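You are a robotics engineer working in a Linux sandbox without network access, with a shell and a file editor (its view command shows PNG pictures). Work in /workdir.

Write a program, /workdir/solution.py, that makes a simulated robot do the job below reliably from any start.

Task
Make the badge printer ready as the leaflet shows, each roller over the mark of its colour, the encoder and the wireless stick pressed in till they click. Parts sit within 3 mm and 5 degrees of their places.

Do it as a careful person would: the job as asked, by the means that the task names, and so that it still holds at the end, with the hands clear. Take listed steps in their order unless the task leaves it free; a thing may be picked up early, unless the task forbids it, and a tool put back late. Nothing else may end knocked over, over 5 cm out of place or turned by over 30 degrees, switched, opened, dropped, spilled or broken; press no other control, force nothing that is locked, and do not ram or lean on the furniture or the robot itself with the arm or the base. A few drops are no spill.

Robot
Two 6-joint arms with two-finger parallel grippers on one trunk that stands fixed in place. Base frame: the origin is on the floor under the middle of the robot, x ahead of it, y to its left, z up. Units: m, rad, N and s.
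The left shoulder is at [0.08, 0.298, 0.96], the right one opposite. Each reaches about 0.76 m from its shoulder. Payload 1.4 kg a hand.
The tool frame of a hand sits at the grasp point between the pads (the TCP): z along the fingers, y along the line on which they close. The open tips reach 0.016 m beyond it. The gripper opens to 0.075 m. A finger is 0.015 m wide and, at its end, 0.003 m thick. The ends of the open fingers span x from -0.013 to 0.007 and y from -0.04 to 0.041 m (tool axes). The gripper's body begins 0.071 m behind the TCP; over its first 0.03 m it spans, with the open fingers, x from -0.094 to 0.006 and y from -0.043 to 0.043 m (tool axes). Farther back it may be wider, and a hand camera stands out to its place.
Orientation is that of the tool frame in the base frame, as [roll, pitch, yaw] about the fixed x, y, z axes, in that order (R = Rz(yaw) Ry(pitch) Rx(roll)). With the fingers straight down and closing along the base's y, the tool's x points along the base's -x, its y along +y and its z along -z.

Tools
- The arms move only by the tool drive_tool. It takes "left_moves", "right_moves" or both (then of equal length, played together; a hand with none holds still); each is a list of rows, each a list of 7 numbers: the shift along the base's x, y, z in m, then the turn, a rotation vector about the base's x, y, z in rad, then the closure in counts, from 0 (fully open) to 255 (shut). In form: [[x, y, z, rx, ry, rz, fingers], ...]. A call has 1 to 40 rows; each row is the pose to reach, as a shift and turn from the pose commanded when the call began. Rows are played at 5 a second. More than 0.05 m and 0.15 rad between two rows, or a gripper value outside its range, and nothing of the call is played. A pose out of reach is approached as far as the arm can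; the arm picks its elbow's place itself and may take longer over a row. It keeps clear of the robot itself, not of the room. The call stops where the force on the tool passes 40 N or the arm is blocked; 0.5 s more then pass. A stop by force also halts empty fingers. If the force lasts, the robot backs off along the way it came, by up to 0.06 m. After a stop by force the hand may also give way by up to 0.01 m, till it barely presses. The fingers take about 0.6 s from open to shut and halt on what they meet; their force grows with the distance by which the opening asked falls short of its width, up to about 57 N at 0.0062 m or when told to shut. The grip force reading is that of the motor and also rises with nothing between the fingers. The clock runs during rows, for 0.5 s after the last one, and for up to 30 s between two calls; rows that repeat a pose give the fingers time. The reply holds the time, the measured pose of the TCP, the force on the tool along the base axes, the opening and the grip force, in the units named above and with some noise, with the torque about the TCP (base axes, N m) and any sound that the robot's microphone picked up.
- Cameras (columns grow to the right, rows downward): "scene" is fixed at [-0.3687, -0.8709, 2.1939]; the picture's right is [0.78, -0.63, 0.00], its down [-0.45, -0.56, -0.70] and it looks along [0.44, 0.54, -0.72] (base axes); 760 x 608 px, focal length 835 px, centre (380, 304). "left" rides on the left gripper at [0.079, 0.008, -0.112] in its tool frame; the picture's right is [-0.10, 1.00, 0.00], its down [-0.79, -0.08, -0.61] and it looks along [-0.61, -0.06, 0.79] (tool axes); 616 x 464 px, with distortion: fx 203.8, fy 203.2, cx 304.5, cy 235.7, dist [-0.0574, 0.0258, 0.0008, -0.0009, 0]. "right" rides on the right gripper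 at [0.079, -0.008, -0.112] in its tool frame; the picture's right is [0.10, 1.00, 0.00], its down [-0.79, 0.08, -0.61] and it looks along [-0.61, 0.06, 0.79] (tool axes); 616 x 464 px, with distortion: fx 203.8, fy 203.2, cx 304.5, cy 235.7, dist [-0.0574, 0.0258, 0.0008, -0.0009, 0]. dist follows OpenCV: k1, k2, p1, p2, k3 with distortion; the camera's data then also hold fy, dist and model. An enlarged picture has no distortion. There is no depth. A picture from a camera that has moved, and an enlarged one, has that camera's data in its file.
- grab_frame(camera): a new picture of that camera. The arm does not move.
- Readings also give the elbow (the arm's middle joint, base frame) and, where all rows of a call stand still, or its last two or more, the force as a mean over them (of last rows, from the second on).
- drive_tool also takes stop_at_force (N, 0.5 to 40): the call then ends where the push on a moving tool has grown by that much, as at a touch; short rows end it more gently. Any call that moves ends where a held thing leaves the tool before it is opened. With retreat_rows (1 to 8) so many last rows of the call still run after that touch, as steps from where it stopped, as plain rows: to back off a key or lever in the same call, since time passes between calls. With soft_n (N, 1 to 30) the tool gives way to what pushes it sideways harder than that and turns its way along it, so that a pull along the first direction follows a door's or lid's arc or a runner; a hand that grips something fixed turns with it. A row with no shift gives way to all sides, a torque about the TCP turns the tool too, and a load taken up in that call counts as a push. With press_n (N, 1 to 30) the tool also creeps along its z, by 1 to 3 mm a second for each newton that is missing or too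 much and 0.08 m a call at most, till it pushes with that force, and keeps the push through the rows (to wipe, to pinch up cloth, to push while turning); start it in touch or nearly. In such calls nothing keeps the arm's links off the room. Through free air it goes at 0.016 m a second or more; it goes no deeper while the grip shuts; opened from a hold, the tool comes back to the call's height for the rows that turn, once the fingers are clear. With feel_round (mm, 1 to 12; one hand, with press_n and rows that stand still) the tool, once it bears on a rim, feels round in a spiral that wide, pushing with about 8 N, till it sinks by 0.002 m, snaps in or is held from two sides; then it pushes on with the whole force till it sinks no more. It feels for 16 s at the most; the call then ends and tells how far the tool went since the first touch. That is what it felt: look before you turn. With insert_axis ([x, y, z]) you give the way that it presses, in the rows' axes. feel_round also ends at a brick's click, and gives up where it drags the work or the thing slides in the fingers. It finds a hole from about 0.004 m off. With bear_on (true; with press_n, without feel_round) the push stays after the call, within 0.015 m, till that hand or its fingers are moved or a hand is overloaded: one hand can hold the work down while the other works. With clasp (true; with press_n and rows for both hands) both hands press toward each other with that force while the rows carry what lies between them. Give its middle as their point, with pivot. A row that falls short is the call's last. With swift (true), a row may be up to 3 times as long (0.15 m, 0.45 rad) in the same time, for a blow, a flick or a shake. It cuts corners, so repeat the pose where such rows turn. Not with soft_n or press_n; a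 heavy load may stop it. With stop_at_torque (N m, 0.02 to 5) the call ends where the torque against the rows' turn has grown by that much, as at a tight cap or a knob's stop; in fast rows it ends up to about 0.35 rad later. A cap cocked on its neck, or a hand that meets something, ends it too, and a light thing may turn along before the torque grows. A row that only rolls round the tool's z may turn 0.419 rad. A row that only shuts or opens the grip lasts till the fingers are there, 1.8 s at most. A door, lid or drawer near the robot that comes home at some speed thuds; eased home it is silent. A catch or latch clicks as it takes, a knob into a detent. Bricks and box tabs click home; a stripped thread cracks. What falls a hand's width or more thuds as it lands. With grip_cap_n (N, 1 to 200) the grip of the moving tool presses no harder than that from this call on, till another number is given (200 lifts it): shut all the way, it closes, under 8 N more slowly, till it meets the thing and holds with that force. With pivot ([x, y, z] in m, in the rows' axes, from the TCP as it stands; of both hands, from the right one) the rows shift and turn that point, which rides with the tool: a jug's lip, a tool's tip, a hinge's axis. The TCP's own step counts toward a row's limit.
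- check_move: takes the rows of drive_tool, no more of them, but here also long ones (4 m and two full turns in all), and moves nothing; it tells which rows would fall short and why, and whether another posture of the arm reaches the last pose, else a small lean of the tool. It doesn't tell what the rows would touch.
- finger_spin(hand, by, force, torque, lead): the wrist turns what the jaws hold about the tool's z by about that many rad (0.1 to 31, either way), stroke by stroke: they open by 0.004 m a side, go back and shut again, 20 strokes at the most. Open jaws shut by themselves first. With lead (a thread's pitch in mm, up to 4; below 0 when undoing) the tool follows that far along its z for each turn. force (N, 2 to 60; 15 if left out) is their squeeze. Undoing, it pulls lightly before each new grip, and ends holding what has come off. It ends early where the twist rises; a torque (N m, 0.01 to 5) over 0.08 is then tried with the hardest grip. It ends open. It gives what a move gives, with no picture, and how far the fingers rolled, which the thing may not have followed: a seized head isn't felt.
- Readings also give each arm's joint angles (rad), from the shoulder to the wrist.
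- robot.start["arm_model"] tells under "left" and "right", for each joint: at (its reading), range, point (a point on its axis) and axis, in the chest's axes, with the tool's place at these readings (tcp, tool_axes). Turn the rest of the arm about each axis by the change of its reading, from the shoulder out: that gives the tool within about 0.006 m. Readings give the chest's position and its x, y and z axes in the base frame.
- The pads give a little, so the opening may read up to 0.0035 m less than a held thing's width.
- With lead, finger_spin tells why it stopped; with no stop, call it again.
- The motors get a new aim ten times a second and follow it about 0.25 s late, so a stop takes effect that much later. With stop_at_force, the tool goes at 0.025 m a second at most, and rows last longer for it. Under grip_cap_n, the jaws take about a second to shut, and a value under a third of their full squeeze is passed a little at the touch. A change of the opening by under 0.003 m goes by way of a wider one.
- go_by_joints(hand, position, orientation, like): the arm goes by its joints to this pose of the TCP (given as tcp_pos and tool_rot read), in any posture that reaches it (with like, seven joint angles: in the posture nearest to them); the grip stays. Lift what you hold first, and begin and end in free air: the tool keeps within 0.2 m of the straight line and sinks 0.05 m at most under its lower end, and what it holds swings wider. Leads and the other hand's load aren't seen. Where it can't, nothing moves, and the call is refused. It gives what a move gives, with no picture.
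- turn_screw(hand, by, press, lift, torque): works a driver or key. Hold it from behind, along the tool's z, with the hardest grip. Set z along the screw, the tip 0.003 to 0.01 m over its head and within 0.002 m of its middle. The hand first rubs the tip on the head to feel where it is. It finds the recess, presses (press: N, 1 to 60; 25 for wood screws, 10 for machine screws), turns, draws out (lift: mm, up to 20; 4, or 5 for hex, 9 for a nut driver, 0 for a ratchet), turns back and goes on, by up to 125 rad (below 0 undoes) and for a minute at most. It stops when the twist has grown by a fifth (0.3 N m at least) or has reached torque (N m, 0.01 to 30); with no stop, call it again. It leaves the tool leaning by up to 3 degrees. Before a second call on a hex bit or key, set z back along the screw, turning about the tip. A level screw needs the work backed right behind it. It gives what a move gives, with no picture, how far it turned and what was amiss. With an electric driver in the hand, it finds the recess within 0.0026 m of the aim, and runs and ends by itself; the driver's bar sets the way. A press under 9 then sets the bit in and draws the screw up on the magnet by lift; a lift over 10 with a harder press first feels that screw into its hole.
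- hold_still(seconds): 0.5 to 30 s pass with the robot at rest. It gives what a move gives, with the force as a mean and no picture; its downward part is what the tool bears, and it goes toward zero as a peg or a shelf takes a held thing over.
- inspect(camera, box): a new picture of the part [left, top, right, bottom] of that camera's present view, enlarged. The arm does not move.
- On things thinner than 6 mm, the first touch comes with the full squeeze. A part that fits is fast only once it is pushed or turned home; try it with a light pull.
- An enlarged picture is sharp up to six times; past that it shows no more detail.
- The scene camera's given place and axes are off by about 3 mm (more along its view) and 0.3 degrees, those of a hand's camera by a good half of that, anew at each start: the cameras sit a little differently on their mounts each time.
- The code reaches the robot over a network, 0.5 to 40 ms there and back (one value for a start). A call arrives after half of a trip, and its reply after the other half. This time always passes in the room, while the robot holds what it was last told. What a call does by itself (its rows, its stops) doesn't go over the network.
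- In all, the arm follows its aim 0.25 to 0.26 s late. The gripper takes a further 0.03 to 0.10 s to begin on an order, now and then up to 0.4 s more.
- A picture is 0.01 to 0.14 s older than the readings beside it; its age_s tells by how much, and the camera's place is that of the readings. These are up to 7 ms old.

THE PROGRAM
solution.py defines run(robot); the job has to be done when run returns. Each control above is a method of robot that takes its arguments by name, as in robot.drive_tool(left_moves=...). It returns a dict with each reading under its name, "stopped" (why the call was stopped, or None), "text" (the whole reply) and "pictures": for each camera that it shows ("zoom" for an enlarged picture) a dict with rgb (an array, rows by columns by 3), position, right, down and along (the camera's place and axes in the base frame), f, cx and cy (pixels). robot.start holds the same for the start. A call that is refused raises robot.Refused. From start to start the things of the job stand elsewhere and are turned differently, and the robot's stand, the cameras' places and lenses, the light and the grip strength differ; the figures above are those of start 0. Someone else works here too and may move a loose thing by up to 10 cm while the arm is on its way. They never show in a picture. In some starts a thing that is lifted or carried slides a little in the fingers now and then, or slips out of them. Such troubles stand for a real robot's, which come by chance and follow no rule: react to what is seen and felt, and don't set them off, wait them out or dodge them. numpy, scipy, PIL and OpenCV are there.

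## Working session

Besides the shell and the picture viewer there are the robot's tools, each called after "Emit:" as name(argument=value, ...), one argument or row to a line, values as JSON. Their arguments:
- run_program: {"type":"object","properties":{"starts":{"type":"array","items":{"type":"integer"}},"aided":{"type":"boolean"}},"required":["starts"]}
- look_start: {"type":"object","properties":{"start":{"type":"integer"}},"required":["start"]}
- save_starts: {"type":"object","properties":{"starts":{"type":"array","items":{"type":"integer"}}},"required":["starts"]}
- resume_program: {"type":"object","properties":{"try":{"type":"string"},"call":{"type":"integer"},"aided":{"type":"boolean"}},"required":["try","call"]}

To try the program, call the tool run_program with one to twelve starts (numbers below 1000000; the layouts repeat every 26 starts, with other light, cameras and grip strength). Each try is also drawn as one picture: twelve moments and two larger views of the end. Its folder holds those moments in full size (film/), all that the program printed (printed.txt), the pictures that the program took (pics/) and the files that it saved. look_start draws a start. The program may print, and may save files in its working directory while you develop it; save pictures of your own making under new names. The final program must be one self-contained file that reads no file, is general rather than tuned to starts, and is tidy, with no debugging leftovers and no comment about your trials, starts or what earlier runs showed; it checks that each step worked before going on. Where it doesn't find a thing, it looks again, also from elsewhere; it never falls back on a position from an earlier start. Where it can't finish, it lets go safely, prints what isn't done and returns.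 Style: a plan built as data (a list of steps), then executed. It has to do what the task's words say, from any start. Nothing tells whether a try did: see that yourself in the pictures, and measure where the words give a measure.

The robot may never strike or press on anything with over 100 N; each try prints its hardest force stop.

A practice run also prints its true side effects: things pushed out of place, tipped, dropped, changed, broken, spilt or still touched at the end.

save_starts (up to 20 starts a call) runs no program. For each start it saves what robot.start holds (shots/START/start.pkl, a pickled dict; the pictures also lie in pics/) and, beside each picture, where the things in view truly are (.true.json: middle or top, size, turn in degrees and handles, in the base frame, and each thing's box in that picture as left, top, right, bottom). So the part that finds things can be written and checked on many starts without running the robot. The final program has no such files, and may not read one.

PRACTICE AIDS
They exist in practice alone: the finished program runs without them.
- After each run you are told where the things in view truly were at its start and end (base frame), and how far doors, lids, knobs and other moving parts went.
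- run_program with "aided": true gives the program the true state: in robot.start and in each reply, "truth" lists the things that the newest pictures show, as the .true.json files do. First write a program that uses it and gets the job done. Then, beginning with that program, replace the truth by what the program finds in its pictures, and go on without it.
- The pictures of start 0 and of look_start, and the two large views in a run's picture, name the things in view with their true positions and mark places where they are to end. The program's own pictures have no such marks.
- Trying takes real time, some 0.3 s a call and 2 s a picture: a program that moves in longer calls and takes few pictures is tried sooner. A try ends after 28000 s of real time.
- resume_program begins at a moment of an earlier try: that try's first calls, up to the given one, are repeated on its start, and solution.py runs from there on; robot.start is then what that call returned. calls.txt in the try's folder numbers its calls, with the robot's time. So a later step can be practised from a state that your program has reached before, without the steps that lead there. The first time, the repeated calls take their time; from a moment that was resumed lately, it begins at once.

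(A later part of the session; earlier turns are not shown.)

```bash
cd /workdir; cat > dev/kin1.py <<'E'
import numpy as np, json
from scipy.spatial.transform import Rotation as Ro
LO=np.array([-2.583,-1.536,0.035,-1.536,0.035,-2.059]);HI=np.array([3.019,2.059,3.054,1.536,3.107,2.059])
def ik(side,p,R):
    # side +1 left
    w=p-0.1664*R[:,2]-0.044*R[:,0]
    b=np.array([0.06,0.3*side,0.96]); v=w-b
    a=np.arctan2(v[1],v[0]); e=np.array([np.cos(a),np.sin(a),0]); n=np.array([-e[1],e[0],0])
    z=R[:,2]; s=z@n; d=z-s*n; d/=np.linalg.norm(d)
    j4=v-0.074*d; r=j4@e-0.02; h=j4[2]; D=np.hypot(r,h)
    c=(D*D-0.264**2-0.2523**2)/(2*0.264*0.2523)
    if abs(c)>1: return None,D
    bend=np.arccos(c)
    q2=np.arctan2(r,h)-np.arctan2(0.2523*np.sin(bend),0.264+0.2523*np.cos(bend))
    q3=bend+0.2402
    pitch=np.arctan2(d@e,d[2])%(2*np.pi)  # from vertical up
    q4=pitch-q2-q3
    x0=np.cross(n,d)  # tool x at q6=0
    y0=np.cross(z,x0)
    q6=np.arctan2(R[:,0]@y0,R[:,0]@x0)
    q=np.array([-side*a,q2,q3,q4,np.pi/2+side*np.arcsin(s),-side*q6])
    return q,D
def ok(side,p,R,Dmax=0.508):
    q,D=ik(side,p,R)
    return q is not None and D<Dmax and np.all(q>LO+0.05) and np.all(q<HI-0.05)
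def tool(yaw,tilt):
    # yaw: direction of -x tool when vertical; tilt>0 moves the tip toward that direction
    return Ro.from_euler('z',yaw).as_matrix()@Ro.from_euler('y',-tilt).as_matrix()@np.diag([-1,1,-1.])
def rng(side,p,yaw):
    t=[k for k in range(-80,91,5) if ok(side,np.array(p),tool(np.radians(yaw),np.radians(k)))]
    return f'{t[0]}..{t[-1]}' if t else '-'
if __name__=='__main__':
    R=Ro.from_euler('xyz',[-3.126,0.005,3.138]).as_matrix()
    print(ik(1,np.array([0.2828,0.2753,0.9827]),R))
    R=Ro.from_euler('xyz',[-3.136,-0.019,3.126]).as_matrix()
    print(ik(-1,np.array([0.3013,-0.3914,0.9812]),R))
    for P in [(0.53,0.23),(0.53,0.18),(0.53,0.13),(0.58,0.03),(0.58,0.13),(0.58,-0.07),(0.63,0.08),(0.63,0.13),(0.48,0.28),(0.58,0.18)]:
        print(P)
        for nm,o in dict(enc=(0,0,0.815),cass=(0,0,0.845),hood=(0,0,0.865),cards=(0,-0.13,0.81),lid=(0,-0.13,0.86),catch=(0,0.13,0.815),stick=(-0.05,0.14,0.83)).items():
            p=(P[0]+o[0],P[1]+o[1],o[2])
            print('   %-6s'%nm,'  '.join('%s%+4d: %-9s'%('LR'[s<0],y,rng(s,p,y)) for s in (1,-1) for y in (0,90,-90)))
E
python dev/kin1.py
```

```text
(array([ 0.08349919, -0.02217457,  1.83570297,  1.3218355 ,  1.55565254,
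        0.07991472]), np.float64(0.36063879979271))
(array([-0.30622997,  0.11948655,  1.6970447 ,  1.34166228,  1.5815989 ,
       -0.29060078]), np.float64(0.38535497543246366))
(0.53, 0.23)
   enc    L  +0: 0..80      L +90: -70..40    L -90: -30..70    R  +0: -          R +90: -          R -90: -        
   cass   L  +0: 5..80      L +90: -65..35    L -90: -25..70    R  +0: -          R +90: 85..90     R -90: -        
   hood   L  +0: 5..85      L +90: -65..30    L -90: -20..65    R  +0: -          R +90: 85..90     R -90: -        
   cards  L  +0: 10..85     L +90: -80..15    L -90: 10..85     R  +0: 45..90     R +90: 50..90     R -90: -        
   lid    L  +0: 15..85     L +90: -80..5     L -90: 15..85     R  +0: 45..90     R +90: 55..90     R -90: -        
   catch  L  +0: 0..80      L +90: -35..65    L -90: -65..40    R  +0: -          R +90: -          R -90: -        
   stick  L  +0: -10..75    L +90: -45..65    L -90: -75..40    R  +0: -          R +90: -          R -90: -        
(0.53, 0.18)
   enc    L  +0: 5..80      L +90: -80..30    L -90: -15..80    R  +0: 70..90     R +90: 65..90     R -90: -        
   cass   L  +0: 5..85      L +90: -80..25    L -90: -10..80    R  +0: 70..90     R +90: 70..90     R -90: -        
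   hood   L  +0: 10..85     L +90: -75..20    L -90: -5..80     R  +0: 70..90     R +90: 70..90     R -90: -        
   cards  L  +0: 15..85     L +90: -65..0     L -90: 20..90     R  +0: 30..90     R +90: 40..90     R -90: -        
   lid    L  +0: 20..90     L +90: -65..-5    L -90: 25..90     R  +0: 35..90     R +90: 45..90     R -90: -        
   catch  L  +0: 0..75      L +90: -45..55    L -90: -55..55    R  +0: -          R +90: -          R -90: -        
   stick  L  +0: -10..75    L +90: -55..55    L -90: -65..50    R  +0: -          R +90: -          R -90: -        
(0.53, 0.13)
   enc    L  +0: 10..80     L +90: -80..20    L -90: 0..85      R  +0: 50..90     R +90: 55..90     R -90: -        
   cass   L  +0: 10..85     L +90: -80..15    L -90: 5..85      R  +0: 55..90     R +90: 55..90     R -90: -        
   hood   L  +0: 10..85     L +90: -80..10    L -90: 10..85     R  +0: 55..90     R +90: 60..90     R -90: -        
   cards  L  +0: 25..90     L +90: -45..-20   L -90: 30..90     R  +0: 25..90     R +90: 30..90     R -90: -45..-20 
   lid    L  +0: 25..90     L +90: -45..-20   L -90: 35..90     R  +0: 25..90     R +90: 35..90     R -90: -45..-20 
   catch  L  +0: 0..80      L +90: -60..45    L -90: -40..65    R  +0: -          R +90: -          R -90: -        
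   stick  L  +0: -10..75    L +90: -65..45    L -90: -55..60    R  +0: -          R +90: 75..90     R -90: -        
(0.58, 0.03)
   enc    L  +0: 30..90     L +90: -65..-35   L -90: 50..90     R  +0: 40..90     R +90: 60..90     R -90: -        
   cass   L  +0: 30..90     L +90: -65..-40   L -90: 55..90     R  +0: 40..90     R +90: 60..90     R -90: -        
   hood   L  +0: 35..90     L +90: -65..-40   L -90: 55..90     R  +0: 45..90     R +90: 60..90     R -90: -        
   cards  L  +0: 55..90     L +90: -          L -90: 70..90     R  +0: 20..90     R +90: 40..85     R -90: -80..-25 
   lid    L  +0: 55..90     L +90: -          L -90: 70..90     R  +0: 25..90     R +90: 50..85     R -90: -80..-35 
   catch  L  +0: 20..85     L +90: -60..-15   L -90: 35..75     R  +0: 75..90     R +90: -          R -90: -        
   stick  L  +0: 5..80      L +90: -80..25    L -90: -10..80    R  +0: 65..90     R +90: 65..90     R -90: -        
(0.58, 0.13)
   enc    L  +0: 20..85     L +90: -75..-20   L -90: 40..85     R  +0: 65..90     R +90: 75..90     R -90: -        
   cass   L  +0: 20..90     L +90: -80..-25   L -90: 45..85     R  +0: 65..90     R +90: 75..90     R -90: -        
   hood   L  +0: 25..90     L +90: -80..-35   L -90: 50..85     R  +0: 65..90     R +90: 75..90     R -90: -        
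   cards  L  +0: 35..90     L +90: -55..-40   L -90: 55..90     R  +0: 35..90     R +90: 55..90     R -90: -55..-40 
   lid    L  +0: 35..90     L +90: -55..-45   L -90: 60..90     R  +0: 35..90     R +90: 60..90     R -90: -55..-45 
   catch  L  +0: 15..85     L +90: -          L -90: -          R  +0: -          R +90: -          R -90: -        
   stick  L  +0: 0..80      L +90: -55..45    L -90: -40..60    R  +0: -          R +90: -          R -90: -        
(0.58, -0.07)
   enc    L  +0: 50..90     L +90: -          L -90: 65..90     R  +0: 25..90     R +90: 45..90     R -90: -75..-30 
   cass   L  +0: 50..90     L +90: -          L -90: 65..90     R  +0: 25..90     R +90: 50..90     R -90: -75..-35 
   hood   L  +0: 50..90     L +90: -          L -90: 65..90     R  +0: 30..90     R +90: 55..90     R -90: -75..-35 
   cards  L  +0: -          L +90: -          L -90: -          R  +0: 15..85     R +90: 30..60     R -90: -40..-10 
   lid    L  +0: -          L +90: -          L -90: -          R  +0: 20..90     R +90: -          R -90: -        
   catch  L  +0: 25..90     L +90: -70..-30   L -90: 45..90     R  +0: 45..90     R +90: 65..90     R -90: -        
   stick  L  +0: 15..85     L +90: -70..5     L -90: 15..90     R  +0: 35..90     R +90: 45..90     R -90: -        
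(0.63, 0.08)
   enc    L  +0: 35..90     L +90: -          L -90: 85..90     R  +0: 65..90     R +90: -          R -90: -        
   cass   L  +0: 35..90     L +90: -          L -90: 85..90     R  +0: 65..90     R +90: -          R -90: -        
   hood   L  +0: 40..90     L +90: -          L -90: 85..90     R  +0: 65..90     R +90: -          R -90: -        
   cards  L  +0: 55..90     L +90: -          L -90: -          R  +0: 40..90     R +90: 85..90     R -90: -        
   lid    L  +0: 60..90     L +90: -          L -90: 90..90     R  +0: 40..90     R +90: 85..90     R -90: -        
   catch  L  +0: 25..90     L +90: -          L -90: -          R  +0: -          R +90: -          R -90: -        
   stick  L  +0: 15..85     L +90: -          L -90: -          R  +0: -          R +90: -          R -90: -        
(0.63, 0.13)
   enc    L  +0: 30..90     L +90: -          L -90: -          R  +0: 80..90     R +90: -          R -90: -        
   cass   L  +0: 35..90     L +90: -          L -90: -          R  +0: 80..90     R +90: -          R -90: -        
   hood   L  +0: 35..90     L +90: -          L -90: -          R  +0: 80..90     R +90: -          R -90: -        
   cards  L  +0: 45..90     L +90: -          L -90: 85..90     R  +0: 45..90     R +90: 85..90     R -90: -        
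   lid    L  +0: 50..90     L +90: -          L -90: 85..90     R  +0: 50..90     R +90: 85..90     R -90: -        
   catch  L  +0: 25..90     L +90: -          L -90: -          R  +0: -          R +90: -          R -90: -        
   stick  L  +0: 15..85     L +90: -          L -90: -          R  +0: -          R +90: -          R -90: -        
(0.48, 0.28)
   enc    L  +0: -10..75    L +90: -65..50    L -90: -55..55    R  +0: -          R +90: 80..90     R -90: -        
   cass   L  +0: -10..75    L +90: -65..50    L -90: -55..55    R  +0: -          R +90: 80..90     R -90: -        
   hood   L  +0: -5..80     L +90: -60..50    L -90: -50..55    R  +0: -          R +90: 80..90     R -90: -        
   cards  L  +0: -5..75     L +90: -80..20    L -90: -25..85    R  +0: 45..90     R +90: 45..90     R -90: -        
   lid    L  +0: -5..80     L +90: -80..20    L -90: -20..85    R  +0: 50..90     R +90: 45..90     R -90: -        
   catch  L  +0: -10..75    L +90: -35..75    L -90: -80..30    R  +0: -          R +90: -          R -90: -        
   stick  L  +0: -15..75    L +90: -40..75    L -90: -80..25    R  +0: -          R +90: -          R -90: -        
(0.58, 0.18)
   enc    L  +0: 15..85     L +90: -50..-15   L -90: 35..65     R  +0: -          R +90: -          R -90: -        
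   cass   L  +0: 20..85     L +90: -45..-25   L -90: 45..60     R  +0: 85..90     R +90: -          R -90: -        
   hood   L  +0: 20..90     L +90: -          L -90: -          R  +0: 85..90     R +90: -          R -90: -        
   cards  L  +0: 30..90     L +90: -70..-30   L -90: 50..90     R  +0: 45..90     R +90: 60..90     R -90: -        
   lid    L  +0: 30..90     L +90: -70..-40   L -90: 55..90     R  +0: 45..90     R +90: 65..90     R -90: -        
   catch  L  +0: 15..80     L +90: -          L -90: -          R  +0: -          R +90: -          R -90: -        
   stick  L  +0: 0..80      L +90: -45..60    L -90: -55..50    R  +0: -          R +90: -          R -90: -        
```

```bash
cd /workdir; cat > solution.py <<'E'
import numpy as np, json
from scipy.spatial.transform import Rotation as Ro
def proj(c,p):
    d=np.array(p)-c['position']; z=d@c['along']
    return np.array([c['cx']+c['f']*(d@c['right'])/z,c['cy']+c['f']*(d@c['down'])/z]),z
def run(robot):
    c=robot.start['pictures']['scene']
    for h,s in (('left',1),('right',-1)):
        try: robot.go_by_joints(hand=h,position=[0.08,0.55*s,1.0],orientation=[np.pi,0,np.pi+s*1.5])
        except robot.Refused as e: print(e)
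    r=robot.grab_frame(camera='scene')
    T={t['name']:t for t in robot.start['truth']}
    T.update({t['name']:t for t in r['truth']})
    json.dump(T,open('truth.json','w'))
    P=np.array(T['badge printer']['centre'])
    items=[(n,t['centre'],max(t['size'])*0.6) for n,t in T.items() if n not in('badge printer','feed roller','cleaning roller','stick stand','printer leaflet')]
    items+=[('printer',P+[0,dy,0],0.09) for dy in (-0.12,0,0.12)]+[('printer',P,0.2)]
    for n,p,rad in items:
        (u,v),z=proj(c,p)
        h=max(rad*c['f']/z,48); w=h*1.25
        u=np.clip(u,w,760-w); v=np.clip(v,h,608-h)
        robot.inspect(camera='scene',box=[int(u-w),int(v-h),int(u+w),int(v+h)])
        print(n)
E
```

```text
(no output)
```

Emit:
run_program(
  starts=[10,9,5,1,15,44,12,35],
  aided=true,
)

```text
start 10: the program ran to its end; ended at 4 s after 17 calls; force stops 0; side effects: none; picture: runs/005_start10/film.png
truly, at the start (base frame, m): feed roller middle [0.411, 0.182, 0.757], turned -118.0 degrees; cleaning roller middle [0.433, 0.224, 0.757], turned -118.0 degrees; ribbon cassette middle [0.419, 0.399, 0.754], turned 89.0 degrees; printer hood middle [0.585, 0.445, 0.78], turned 133.0 degrees; card hopper middle [0.488, -0.38, 0.766], turned -100.0 degrees; blank card stack middle [0.605, -0.163, 0.75], turned -106.0 degrees; card weight middle [0.391, -0.183, 0.75], turned 175.0 degrees; hopper lid middle [0.36, -0.02, 0.751], turned -101.0 degrees; card catcher middle [0.613, -0.316, 0.754], turned -85.0 degrees; card encoder middle [0.44, -0.013, 0.75], turned 5.0 degrees; wireless stick middle [0.466, 0.066, 0.769], turned -99.0 degrees; stick stand middle [0.466, 0.066, 0.749], turned -99.0 degrees; roller rest middle [0.422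, 0.203, 0.752], turned -118.0 degrees; badge printer middle [0.58, 0.13, 0.79], turned -90.0 degrees
truly, at the end (base frame, m): feed roller middle [0.411, 0.182, 0.757], turned -118.0 degrees; cleaning roller middle [0.433, 0.224, 0.757], turned -118.0 degrees; ribbon cassette middle [0.419, 0.399, 0.754], turned 89.0 degrees; printer hood middle [0.585, 0.445, 0.78], turned 133.0 degrees; card hopper middle [0.488, -0.38, 0.766], turned -100.0 degrees; blank card stack middle [0.605, -0.163, 0.75], turned -106.0 degrees; card weight middle [0.391, -0.183, 0.75], turned 175.0 degrees; hopper lid middle [0.36, -0.02, 0.751], turned -101.0 degrees; card catcher middle [0.613, -0.316, 0.754], turned -85.0 degrees; card encoder middle [0.44, -0.013, 0.75], turned 5.0 degrees; wireless stick middle [0.466, 0.066, 0.769], turned -99.0 degrees
ribbon cassette
printer hood
card hopper
blank card stack
card weight
hopper lid
card catcher
card encoder
wireless stick
roller rest
printer
printer
printer
printer

start 9: the program ran to its end; ended at 4 s after 17 calls; force stops 0; side effects: none; picture: runs/005_start9/film.png
truly, at the start (base frame, m): feed roller middle [0.413, 0.072, 0.757], turned -105.0 degrees; cleaning roller middle [0.425, 0.118, 0.757], turned -105.0 degrees; ribbon cassette middle [0.445, 0.434, 0.754], turned -13.0 degrees; printer hood middle [0.612, 0.394, 0.78], turned 12.0 degrees; card hopper middle [0.39, -0.301, 0.766], turned -122.0 degrees; blank card stack middle [0.509, -0.254, 0.75], turned 3.0 degrees; card weight middle [0.562, -0.381, 0.75], turned 126.0 degrees; hopper lid middle [0.43, -0.116, 0.751], turned -22.0 degrees; card catcher middle [0.757, -0.33, 0.754], turned -163.0 degrees; card encoder middle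 [0.38, 0.206, 0.75], turned 85.0 degrees; wireless stick middle [0.469, -0.012, 0.769], turned -85.0 degrees; roller rest middle [0.419, 0.094, 0.752], turned -105.0 degrees; stick stand middle [0.469, -0.012, 0.749], turned -85.0 degrees; badge printer middle [0.58, 0.03, 0.79], turned -90.0 degrees
truly, at the end (base frame, m): feed roller middle [0.413, 0.072, 0.757], turned -105.0 degrees; cleaning roller middle [0.425, 0.118, 0.757], turned -105.0 degrees; ribbon cassette middle [0.445, 0.434, 0.754], turned -13.0 degrees; printer hood middle [0.612, 0.394, 0.78], turned 12.0 degrees; card hopper middle [0.39, -0.301, 0.766], turned -122.0 degrees; blank card stack middle [0.509, -0.254, 0.75], turned 3.0 degrees; card weight middle [0.562, -0.381, 0.75], turned 126.0 degrees; hopper lid middle [0.43, -0.116, 0.751], turned -22.0 degrees; card catcher middle [0.757, -0.33, 0.754], turned -163.0 degrees; card encoder middle [0.38, 0.206, 0.75], turned 85.0 degrees; wireless stick middle [0.469, -0.012, 0.769], turned -85.0 degrees
ribbon cassette
printer hood
card hopper
blank card stack
card weight
hopper lid
card catcher
card encoder
wireless stick
roller rest
printer
printer
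printer
printer

start 5: the program ran to its end; ended at 4 s after 17 calls; force stops 0; side effects: none; picture: runs/005_start5/film.png
truly, at the start (base frame, m): feed roller middle [0.427, 0.216, 0.757], turned -116.0 degrees; cleaning roller middle [0.447, 0.26, 0.757], turned -116.0 degrees; ribbon cassette middle [0.481, 0.457, 0.754], turned -160.0 degrees; printer hood middle [0.736, 0.515, 0.78], turned -63.0 degrees; card hopper middle [0.619, -0.129, 0.766], turned -85.0 degrees; blank card stack middle [0.497, -0.166, 0.75], turned 49.0 degrees; card weight middle [0.529, -0.285, 0.75], turned -87.0 degrees; hopper lid middle [0.442, -0.017, 0.751], turned -132.0 degrees; card catcher middle [0.759, -0.286, 0.754], turned -168.0 degrees; card encoder middle [0.348, 0.041, 0.75], turned -115.0 degrees; wireless stick middle [0.404, 0.11, 0.769], turned -118.0 degrees; stick stand middle [0.404, 0.11, 0.749], turned -118.0 degrees; roller rest middle [0.437, 0.237, 0.752], turned -116.0 degrees; badge printer middle [0.58, 0.13, 0.79], turned -90.0 degrees
truly, at the end (base frame, m): feed roller middle [0.427, 0.216, 0.757], turned -116.0 degrees; ribbon cassette middle [0.481, 0.457, 0.754], turned -160.0 degrees; printer hood middle [0.736, 0.515, 0.78], turned -63.0 degrees; card hopper middle [0.619, -0.129, 0.766], turned -85.0 degrees; blank card stack middle [0.497, -0.166, 0.75], turned 49.0 degrees; card weight middle [0.529, -0.285, 0.75], turned -87.0 degrees; hopper lid middle [0.442, -0.017, 0.751], turned -132.0 degrees; card catcher middle [0.759, -0.286, 0.754], turned -168.0 degrees; card encoder middle [0.348, 0.041, 0.75], turned -115.0 degrees; wireless stick middle [0.404, 0.11, 0.769], turned -118.0 degrees
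ribbon cassette
printer hood
card hopper
blank card stack
card weight
hopper lid
card catcher
card encoder
wireless stick
roller rest
printer
printer
printer
printer

start 1: the program ran to its end; ended at 4 s after 17 calls; force stops 0; side effects: none; picture: runs/005_start1/film.png
truly, at the start (base frame, m): feed roller middle [0.373, 0.345, 0.757], turned -104.0 degrees; cleaning roller middle [0.384, 0.391, 0.757], turned -104.0 degrees; ribbon cassette middle [0.368, 0.213, 0.754], turned -172.0 degrees; printer hood middle [0.542, 0.485, 0.78], turned -132.0 degrees; card hopper middle [0.667, -0.105, 0.766], turned 81.0 degrees; blank card stack middle [0.322, -0.008, 0.75], turned 152.0 degrees; card weight middle [0.46, -0.083, 0.75], turned -154.0 degrees; hopper lid middle [0.351, -0.165, 0.751], turned 72.0 degrees; card catcher middle [0.54, -0.28, 0.754], turned -19.0 degrees; card encoder middle [0.39, 0.524, 0.75], turned -82.0 degrees; wireless stick middle [0.385, 0.126, 0.769], turned -95.0 degrees; stick stand middle [0.385, 0.126, 0.749], turned -95.0 degrees; roller rest middle [0.378, 0.367, 0.752], turned -104.0 degrees; badge printer middle [0.53, 0.18, 0.79], turned -90.0 degrees
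truly, at the end (base frame, m): feed roller middle [0.373, 0.345, 0.757], turned -104.0 degrees; cleaning roller middle [0.384, 0.391, 0.757], turned -104.0 degrees; ribbon cassette middle [0.368, 0.213, 0.754], turned -172.0 degrees; printer hood middle [0.542, 0.485, 0.78], turned -132.0 degrees; card hopper middle [0.667, -0.105, 0.766], turned 81.0 degrees; blank card stack middle [0.322, -0.008, 0.75], turned 152.0 degrees; card weight middle [0.46, -0.083, 0.75], turned -154.0 degrees; hopper lid middle [0.351, -0.165, 0.751], turned 72.0 degrees; card catcher middle [0.54, -0.28, 0.754], turned -19.0 degrees; card encoder middle [0.39, 0.524, 0.75], turned -82.0 degrees; wireless stick middle [0.385, 0.126, 0.769], turned -95.0 degrees; roller rest middle [0.378, 0.367, 0.752], turned -104.0 degrees
ribbon cassette
printer hood
card hopper
blank card stack
card weight
hopper lid
card catcher
card encoder
wireless stick
roller rest
printer
printer
printer
printer

start 15: the program ran to its end; ended at 4 s after 17 calls; force stops 0; side effects: none; picture: runs/005_start15/film.png
truly, at the start (base frame, m): feed roller middle [0.485, 0.172, 0.757], turned -55.0 degrees; cleaning roller middle [0.457, 0.211, 0.757], turned -55.0 degrees; ribbon cassette middle [0.577, 0.404, 0.754], turned -160.0 degrees; printer hood middle [0.816, 0.411, 0.78], turned -123.0 degrees; card hopper middle [0.435, -0.266, 0.766], turned 54.0 degrees; blank card stack middle [0.567, -0.206, 0.75], turned -156.0 degrees; card weight middle [0.568, -0.329, 0.75], turned -68.0 degrees; hopper lid middle [0.459, -0.048, 0.751], turned 10.0 degrees; card catcher middle [0.809, -0.269, 0.754], turned -60.0 degrees; card encoder middle [0.438, 0.324, 0.75], turned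 73.0 degrees; wireless stick middle [0.488, 0.052, 0.769], turned -86.0 degrees; stick stand middle [0.488, 0.052, 0.749], turned -86.0 degrees; roller rest middle [0.471, 0.191, 0.752], turned -55.0 degrees; badge printer middle [0.63, 0.08, 0.79], turned -90.0 degrees
truly, at the end (base frame, m): feed roller middle [0.485, 0.172, 0.757], turned -55.0 degrees; cleaning roller middle [0.457, 0.211, 0.757], turned -55.0 degrees; ribbon cassette middle [0.577, 0.404, 0.754], turned -160.0 degrees; printer hood middle [0.816, 0.411, 0.78], turned -123.0 degrees; card hopper middle [0.435, -0.266, 0.766], turned 54.0 degrees; blank card stack middle [0.567, -0.206, 0.75], turned -156.0 degrees; card weight middle [0.568, -0.329, 0.75], turned -68.0 degrees; hopper lid middle [0.459, -0.048, 0.751], turned 10.0 degrees; card catcher middle [0.809, -0.269, 0.754], turned -60.0 degrees; card encoder middle [0.438, 0.324, 0.75], turned 73.0 degrees; wireless stick middle [0.488, 0.052, 0.769], turned -86.0 degrees
ribbon cassette
printer hood
card hopper
blank card stack
card weight
hopper lid
card catcher
card encoder
wireless stick
roller rest
printer
printer
printer
printer

start 44: the program ran to its end; ended at 4 s after 17 calls; force stops 0; side effects: none; picture: runs/005_start44/film.png
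truly, at the start (base frame, m): feed roller middle [0.398, 0.191, 0.757], turned -121.0 degrees; cleaning roller middle [0.422, 0.232, 0.757], turned -121.0 degrees; ribbon cassette middle [0.471, 0.476, 0.754], turned -73.0 degrees; printer hood middle [0.603, 0.551, 0.78], turned -104.0 degrees; card hopper middle [0.509, -0.187, 0.766], turned -45.0 degrees; blank card stack middle [0.542, -0.316, 0.75], turned 143.0 degrees; card weight middle [0.406, -0.237, 0.75], turned -100.0 degrees; hopper lid middle [0.421, -0.034, 0.751], turned -116.0 degrees; card catcher middle [0.706, -0.304, 0.754], turned 85.0 degrees; card encoder middle [0.426, 0.35, 0.75], turned 83.0 degrees; wireless stick middle [0.401, 0.111, 0.769], turned -94.0 degrees; stick stand middle [0.401, 0.111, 0.749], turned -94.0 degrees; roller rest middle [0.41, 0.211, 0.752], turned -121.0 degrees; badge printer middle [0.58, 0.13, 0.79], turned -90.0 degrees
truly, at the end (base frame, m): feed roller middle [0.398, 0.191, 0.757], turned -121.0 degrees; cleaning roller middle [0.422, 0.232, 0.757], turned -121.0 degrees; ribbon cassette middle [0.471, 0.476, 0.754], turned -73.0 degrees; printer hood middle [0.603, 0.551, 0.78], turned -104.0 degrees; card hopper middle [0.509, -0.187, 0.766], turned -45.0 degrees; blank card stack middle [0.542, -0.316, 0.75], turned 143.0 degrees; card weight middle [0.406, -0.237, 0.75], turned -100.0 degrees; hopper lid middle [0.421, -0.034, 0.751], turned -116.0 degrees; card catcher middle [0.706, -0.304, 0.754], turned 85.0 degrees; card encoder middle [0.426, 0.35, 0.75], turned 83.0 degrees; wireless stick middle [0.401, 0.111, 0.769], turned -94.0 degrees
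ribbon cassette
printer hood
card hopper
blank card stack
card weight
hopper lid
card catcher
card encoder
wireless stick
roller rest
printer
printer
printer
printer

start 12: the program ran to its end; ended at 4 s after 17 calls; force stops 0; side effects: none; picture: runs/005_start12/film.png
truly, at the start (base frame, m): feed roller middle [0.414, 0.094, 0.757], turned -110.0 degrees; cleaning roller middle [0.43, 0.139, 0.757], turned -110.0 degrees; ribbon cassette middle [0.49, 0.377, 0.754], turned -169.0 degrees; printer hood middle [0.745, 0.381, 0.78], turned -174.0 degrees; card hopper middle [0.531, -0.241, 0.766], turned -179.0 degrees; blank card stack middle [0.413, -0.221, 0.75], turned -17.0 degrees; card weight middle [0.717, -0.205, 0.75], turned 140.0 degrees; hopper lid middle [0.361, -0.11, 0.751], turned 53.0 degrees; card catcher middle [0.606, -0.364, 0.754], turned 17.0 degrees; card encoder middle [0.534, 0.256, 0.75], turned -89.0 degrees; wireless stick middle [0.456, -0.043, 0.769], turned -102.0 degrees; stick stand middle [0.456, -0.043, 0.749], turned -102.0 degrees; badge printer middle [0.58, 0.03, 0.79], turned -90.0 degrees; roller rest middle [0.422, 0.116, 0.752], turned -110.0 degrees
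truly, at the end (base frame, m): feed roller middle [0.414, 0.094, 0.757], turned -110.0 degrees; cleaning roller middle [0.43, 0.139, 0.757], turned -110.0 degrees; ribbon cassette middle [0.49, 0.377, 0.754], turned -169.0 degrees; printer hood middle [0.745, 0.381, 0.78], turned -174.0 degrees; card hopper middle [0.531, -0.241, 0.766], turned -179.0 degrees; blank card stack middle [0.413, -0.221, 0.75], turned -17.0 degrees; card weight middle [0.717, -0.205, 0.75], turned 140.0 degrees; hopper lid middle [0.361, -0.11, 0.751], turned 53.0 degrees; card catcher middle [0.606, -0.364, 0.754], turned 17.0 degrees; card encoder middle [0.534, 0.256, 0.75], turned -89.0 degrees; wireless stick middle [0.456, -0.043, 0.769], turned -102.0 degrees
ribbon cassette
printer hood
card hopper
blank card stack
card weight
hopper lid
card catcher
card encoder
wireless stick
roller rest
printer
printer
printer
printer

start 35: the program ran to its end; ended at 4 s after 17 calls; force stops 0; side effects: none; picture: runs/005_start35/film.png
truly, at the start (base frame, m): feed roller middle [0.413, 0.072, 0.757], turned -105.0 degrees; cleaning roller middle [0.425, 0.118, 0.757], turned -105.0 degrees; ribbon cassette middle [0.445, 0.434, 0.754], turned -13.0 degrees; printer hood middle [0.612, 0.394, 0.78], turned 12.0 degrees; card hopper middle [0.39, -0.301, 0.766], turned -122.0 degrees; blank card stack middle [0.509, -0.254, 0.75], turned 3.0 degrees; card weight middle [0.562, -0.381, 0.75], turned 126.0 degrees; hopper lid middle [0.43, -0.116, 0.751], turned -22.0 degrees; card catcher middle [0.757, -0.33, 0.754], turned -163.0 degrees; card encoder middle [0.38, 0.206, 0.75], turned 85.0 degrees; wireless stick middle [0.469, -0.012, 0.769], turned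 -85.0 degrees; stick stand middle [0.469, -0.012, 0.749], turned -85.0 degrees; roller rest middle [0.419, 0.094, 0.752], turned -105.0 degrees; badge printer middle [0.58, 0.03, 0.79], turned -90.0 degrees
truly, at the end (base frame, m): feed roller middle [0.413, 0.072, 0.757], turned -105.0 degrees; cleaning roller middle [0.425, 0.118, 0.757], turned -105.0 degrees; ribbon cassette middle [0.445, 0.434, 0.754], turned -13.0 degrees; printer hood middle [0.612, 0.394, 0.78], turned 12.0 degrees; card hopper middle [0.39, -0.301, 0.766], turned -122.0 degrees; blank card stack middle [0.509, -0.254, 0.75], turned 3.0 degrees; card weight middle [0.562, -0.381, 0.75], turned 126.0 degrees; hopper lid middle [0.43, -0.116, 0.751], turned -22.0 degrees; card catcher middle [0.757, -0.33, 0.754], turned -163.0 degrees; card encoder middle [0.38, 0.206, 0.75], turned 85.0 degrees; wireless stick middle [0.469, -0.012, 0.769], turned -85.0 degrees
ribbon cassette
printer hood
card hopper
blank card stack
card weight
hopper lid
card catcher
card encoder
wireless stick
roller rest
printer
printer
printer
printer
```

```bash
cd /workdir; ls runs/005_start10 runs/005_start10/pics | head -30 | tr '\n' ' '; cat > dev/mont.py <<'E'
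import cv2,sys,numpy as np
def mont(files,out,cols=3,crop=None,scale=1):
    ims=[cv2.imread(f) if isinstance(f,str) else f for f in files]
    if crop: ims=[i[crop[1]:crop[3],crop[0]:crop[2]] for i in ims]
    h=max(i.shape[0] for i in ims);w=max(i.shape[1] for i in ims)
    ims=[cv2.copyMakeBorder(i,0,h-i.shape[0],0,w-i.shape[1],0) for i in ims]
    while len(ims)%cols: ims.append(ims[0]*0)
    m=np.vstack([np.hstack(ims[k:k+cols]) for k in range(0,len(ims),cols)])
    if scale!=1: m=cv2.resize(m,None,fx=scale,fy=scale,interpolation=cv2.INTER_AREA if scale<1 else cv2.INTER_CUBIC)
    cv2.imwrite(out,m)
if __name__=='__main__':
    mont(sys.argv[4:],sys.argv[1],int(sys.argv[2]),scale=float(sys.argv[3]))
E
cd dev; python -c "
from mont import *
r=lambda s,k:f'../runs/005_start{s}/pics/{k:03d}_zoom.png'
mont([r(10,14),r(10,15),r(10,16),r(9,15)],'m1.png',2)
mont([r(5,15),r(44,15),r(1,14),r(15,15)],'m2.png',2)
"
```

```text
runs/005_start10: calls.txt film film.png pics printed.txt solution.py truth.json  runs/005_start10/pics: 000_left.json 000_left.png 000_right.json 000_right.png 000_scene.json 000_scene.png 003_scene.json 003_scene.png 004_zoom.json 004_zoom.png 005_zoom.json 005_zoom.png 006_zoom.json 006_zoom.png 007_zoom.json 007_zoom.png 008_zoom.json 008_zoom.png 009_zoom.json 009_zoom.png 
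```

View /workdir/dev/m1.png

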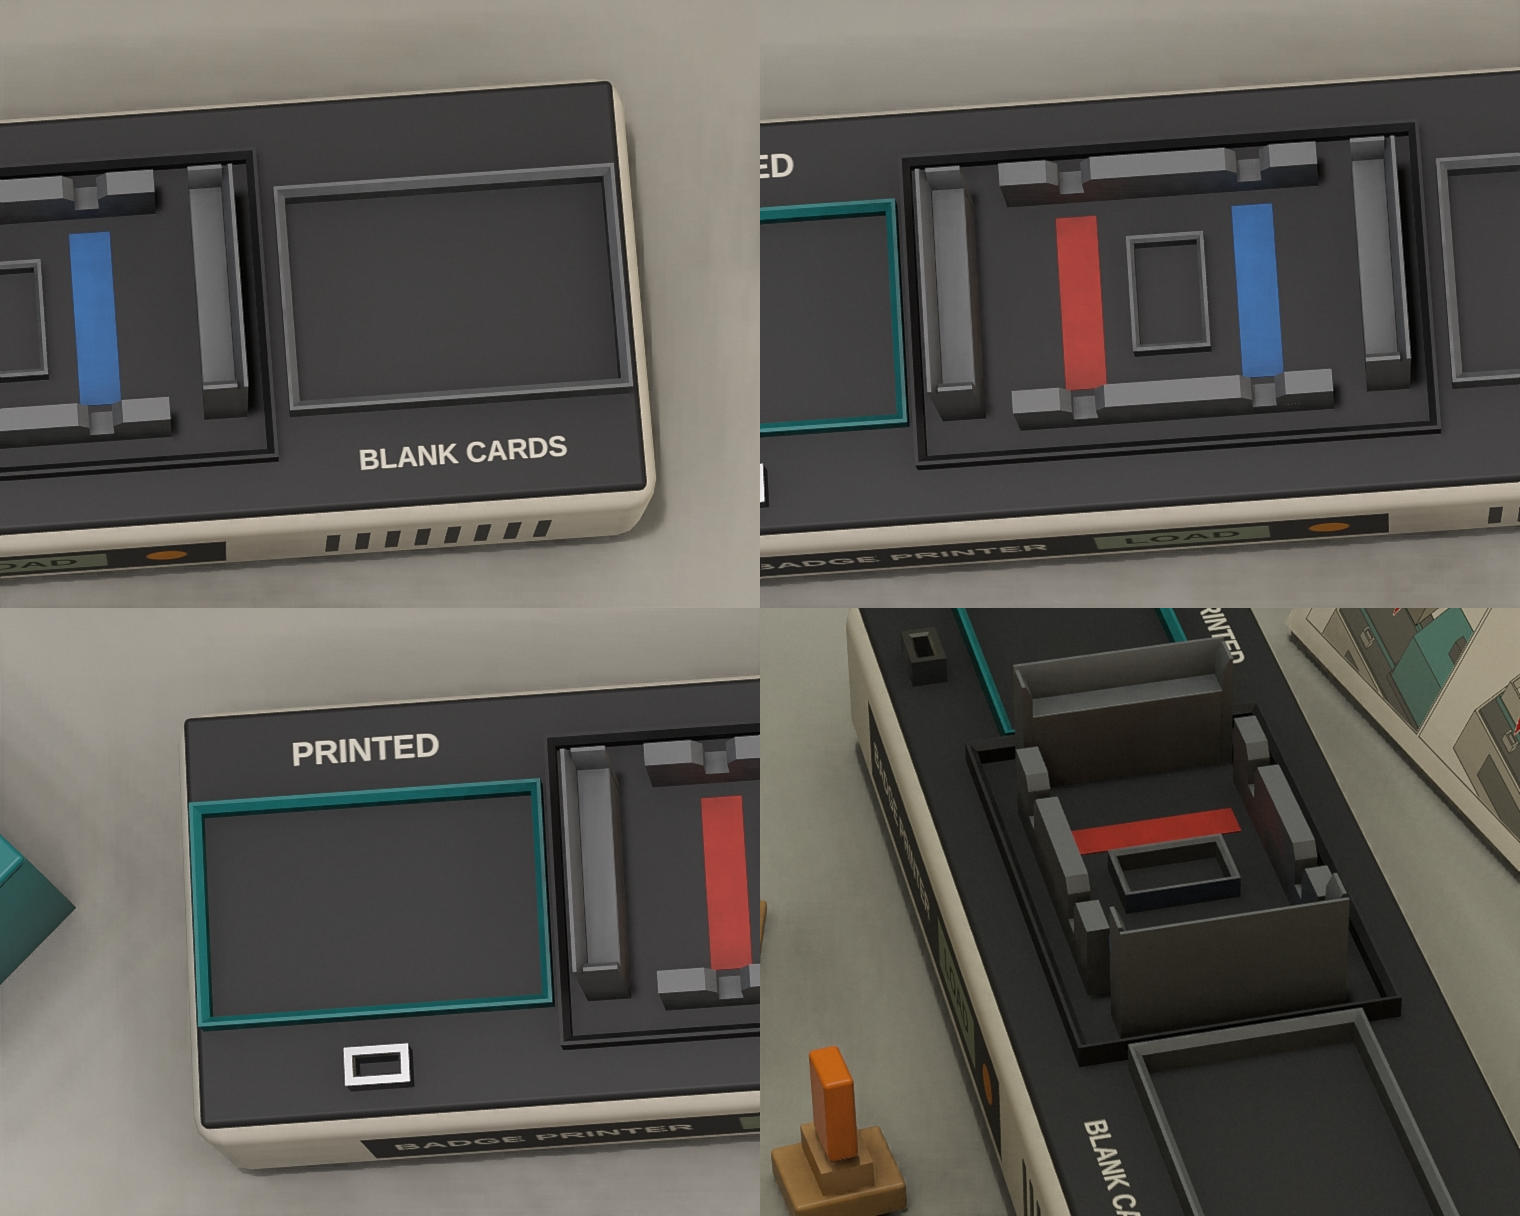

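View /workdir/dev/m2.png

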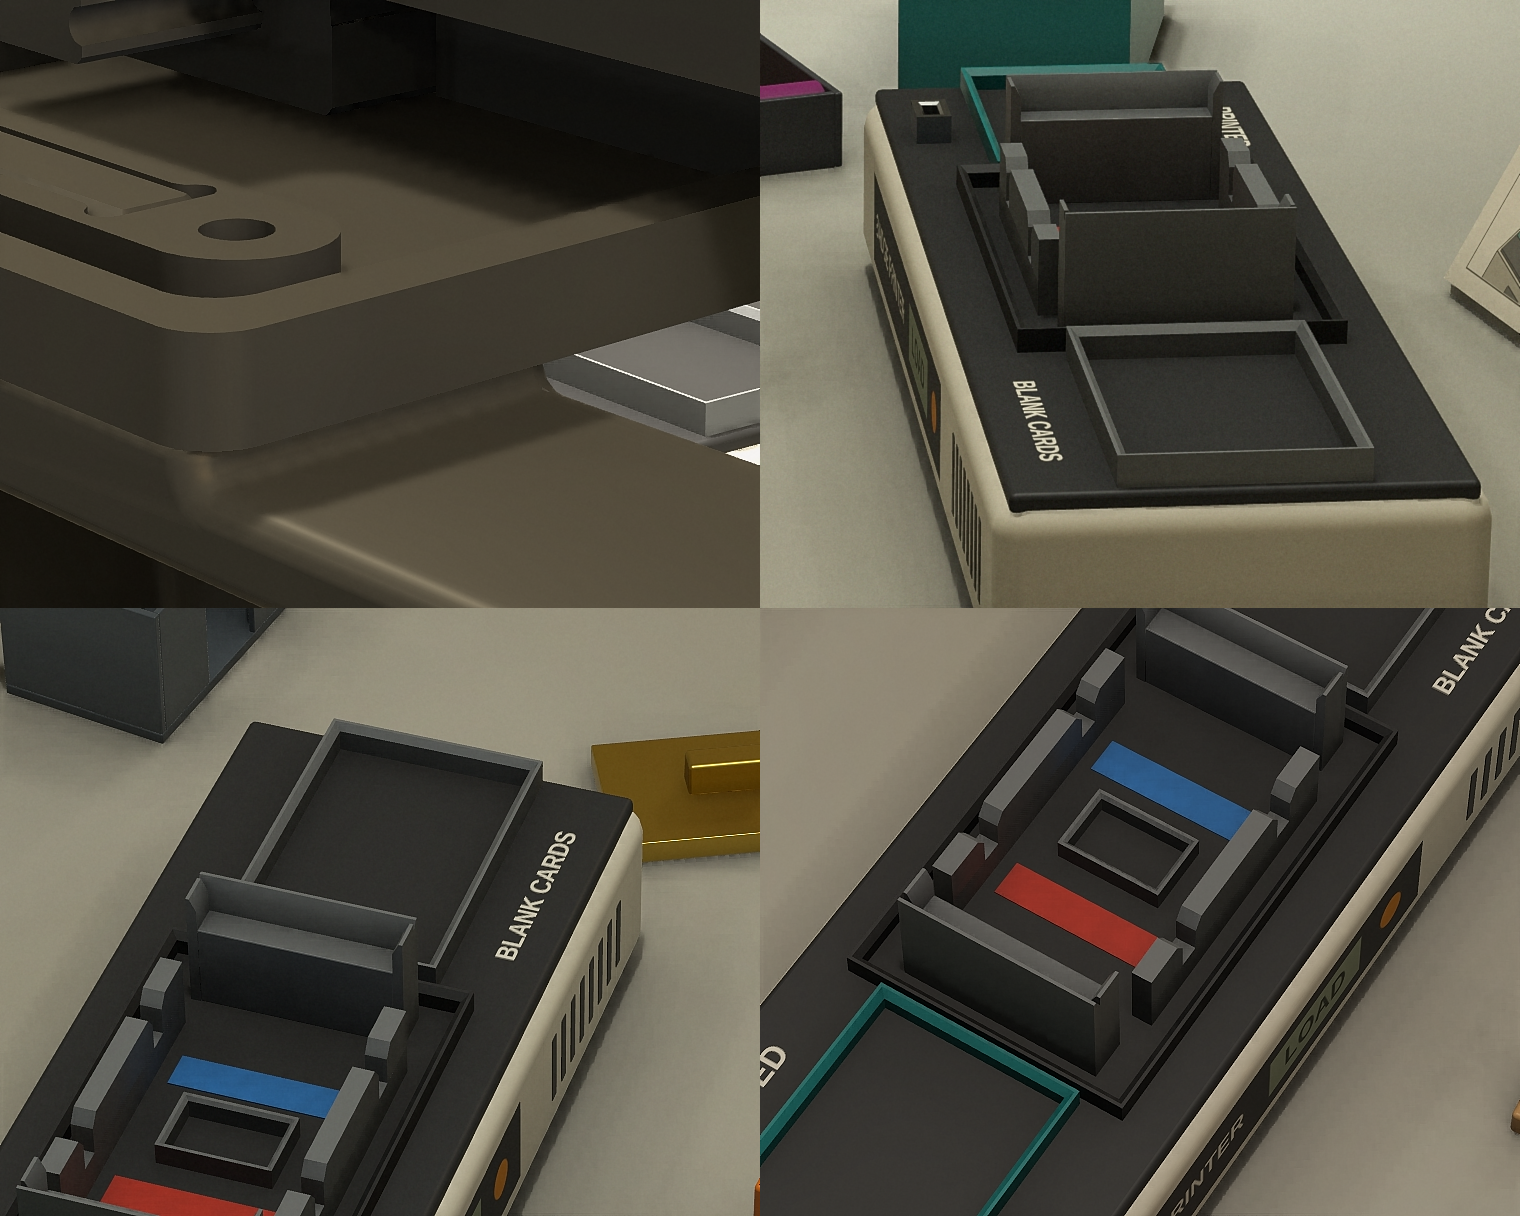

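```bash
cd /workdir/dev; python -c "
from mont import *
r=lambda s,k:f'../runs/005_start{s}/pics/{k:03d}_zoom.png'
def c(s,k,w=500,h=400):
    i=cv2.imread(r(s,k)); return i[304-h//2:304+h//2,380-w//2:380+w//2]
mont([c(10,4),c(1,4),c(15,4),c(1,5),c(44,5),c(10,5),c(9,6),c(44,6),c(15,6)],'m1.png',3)
mont([c(44,7),c(44,8),c(44,9),c(9,7),c(9,8),c(35,9),c(9,10),c(44,10),c(1,11),c(44,12),c(1,13),c(10,13)],'m2.png',3)
"
```

```text
(no output)
```

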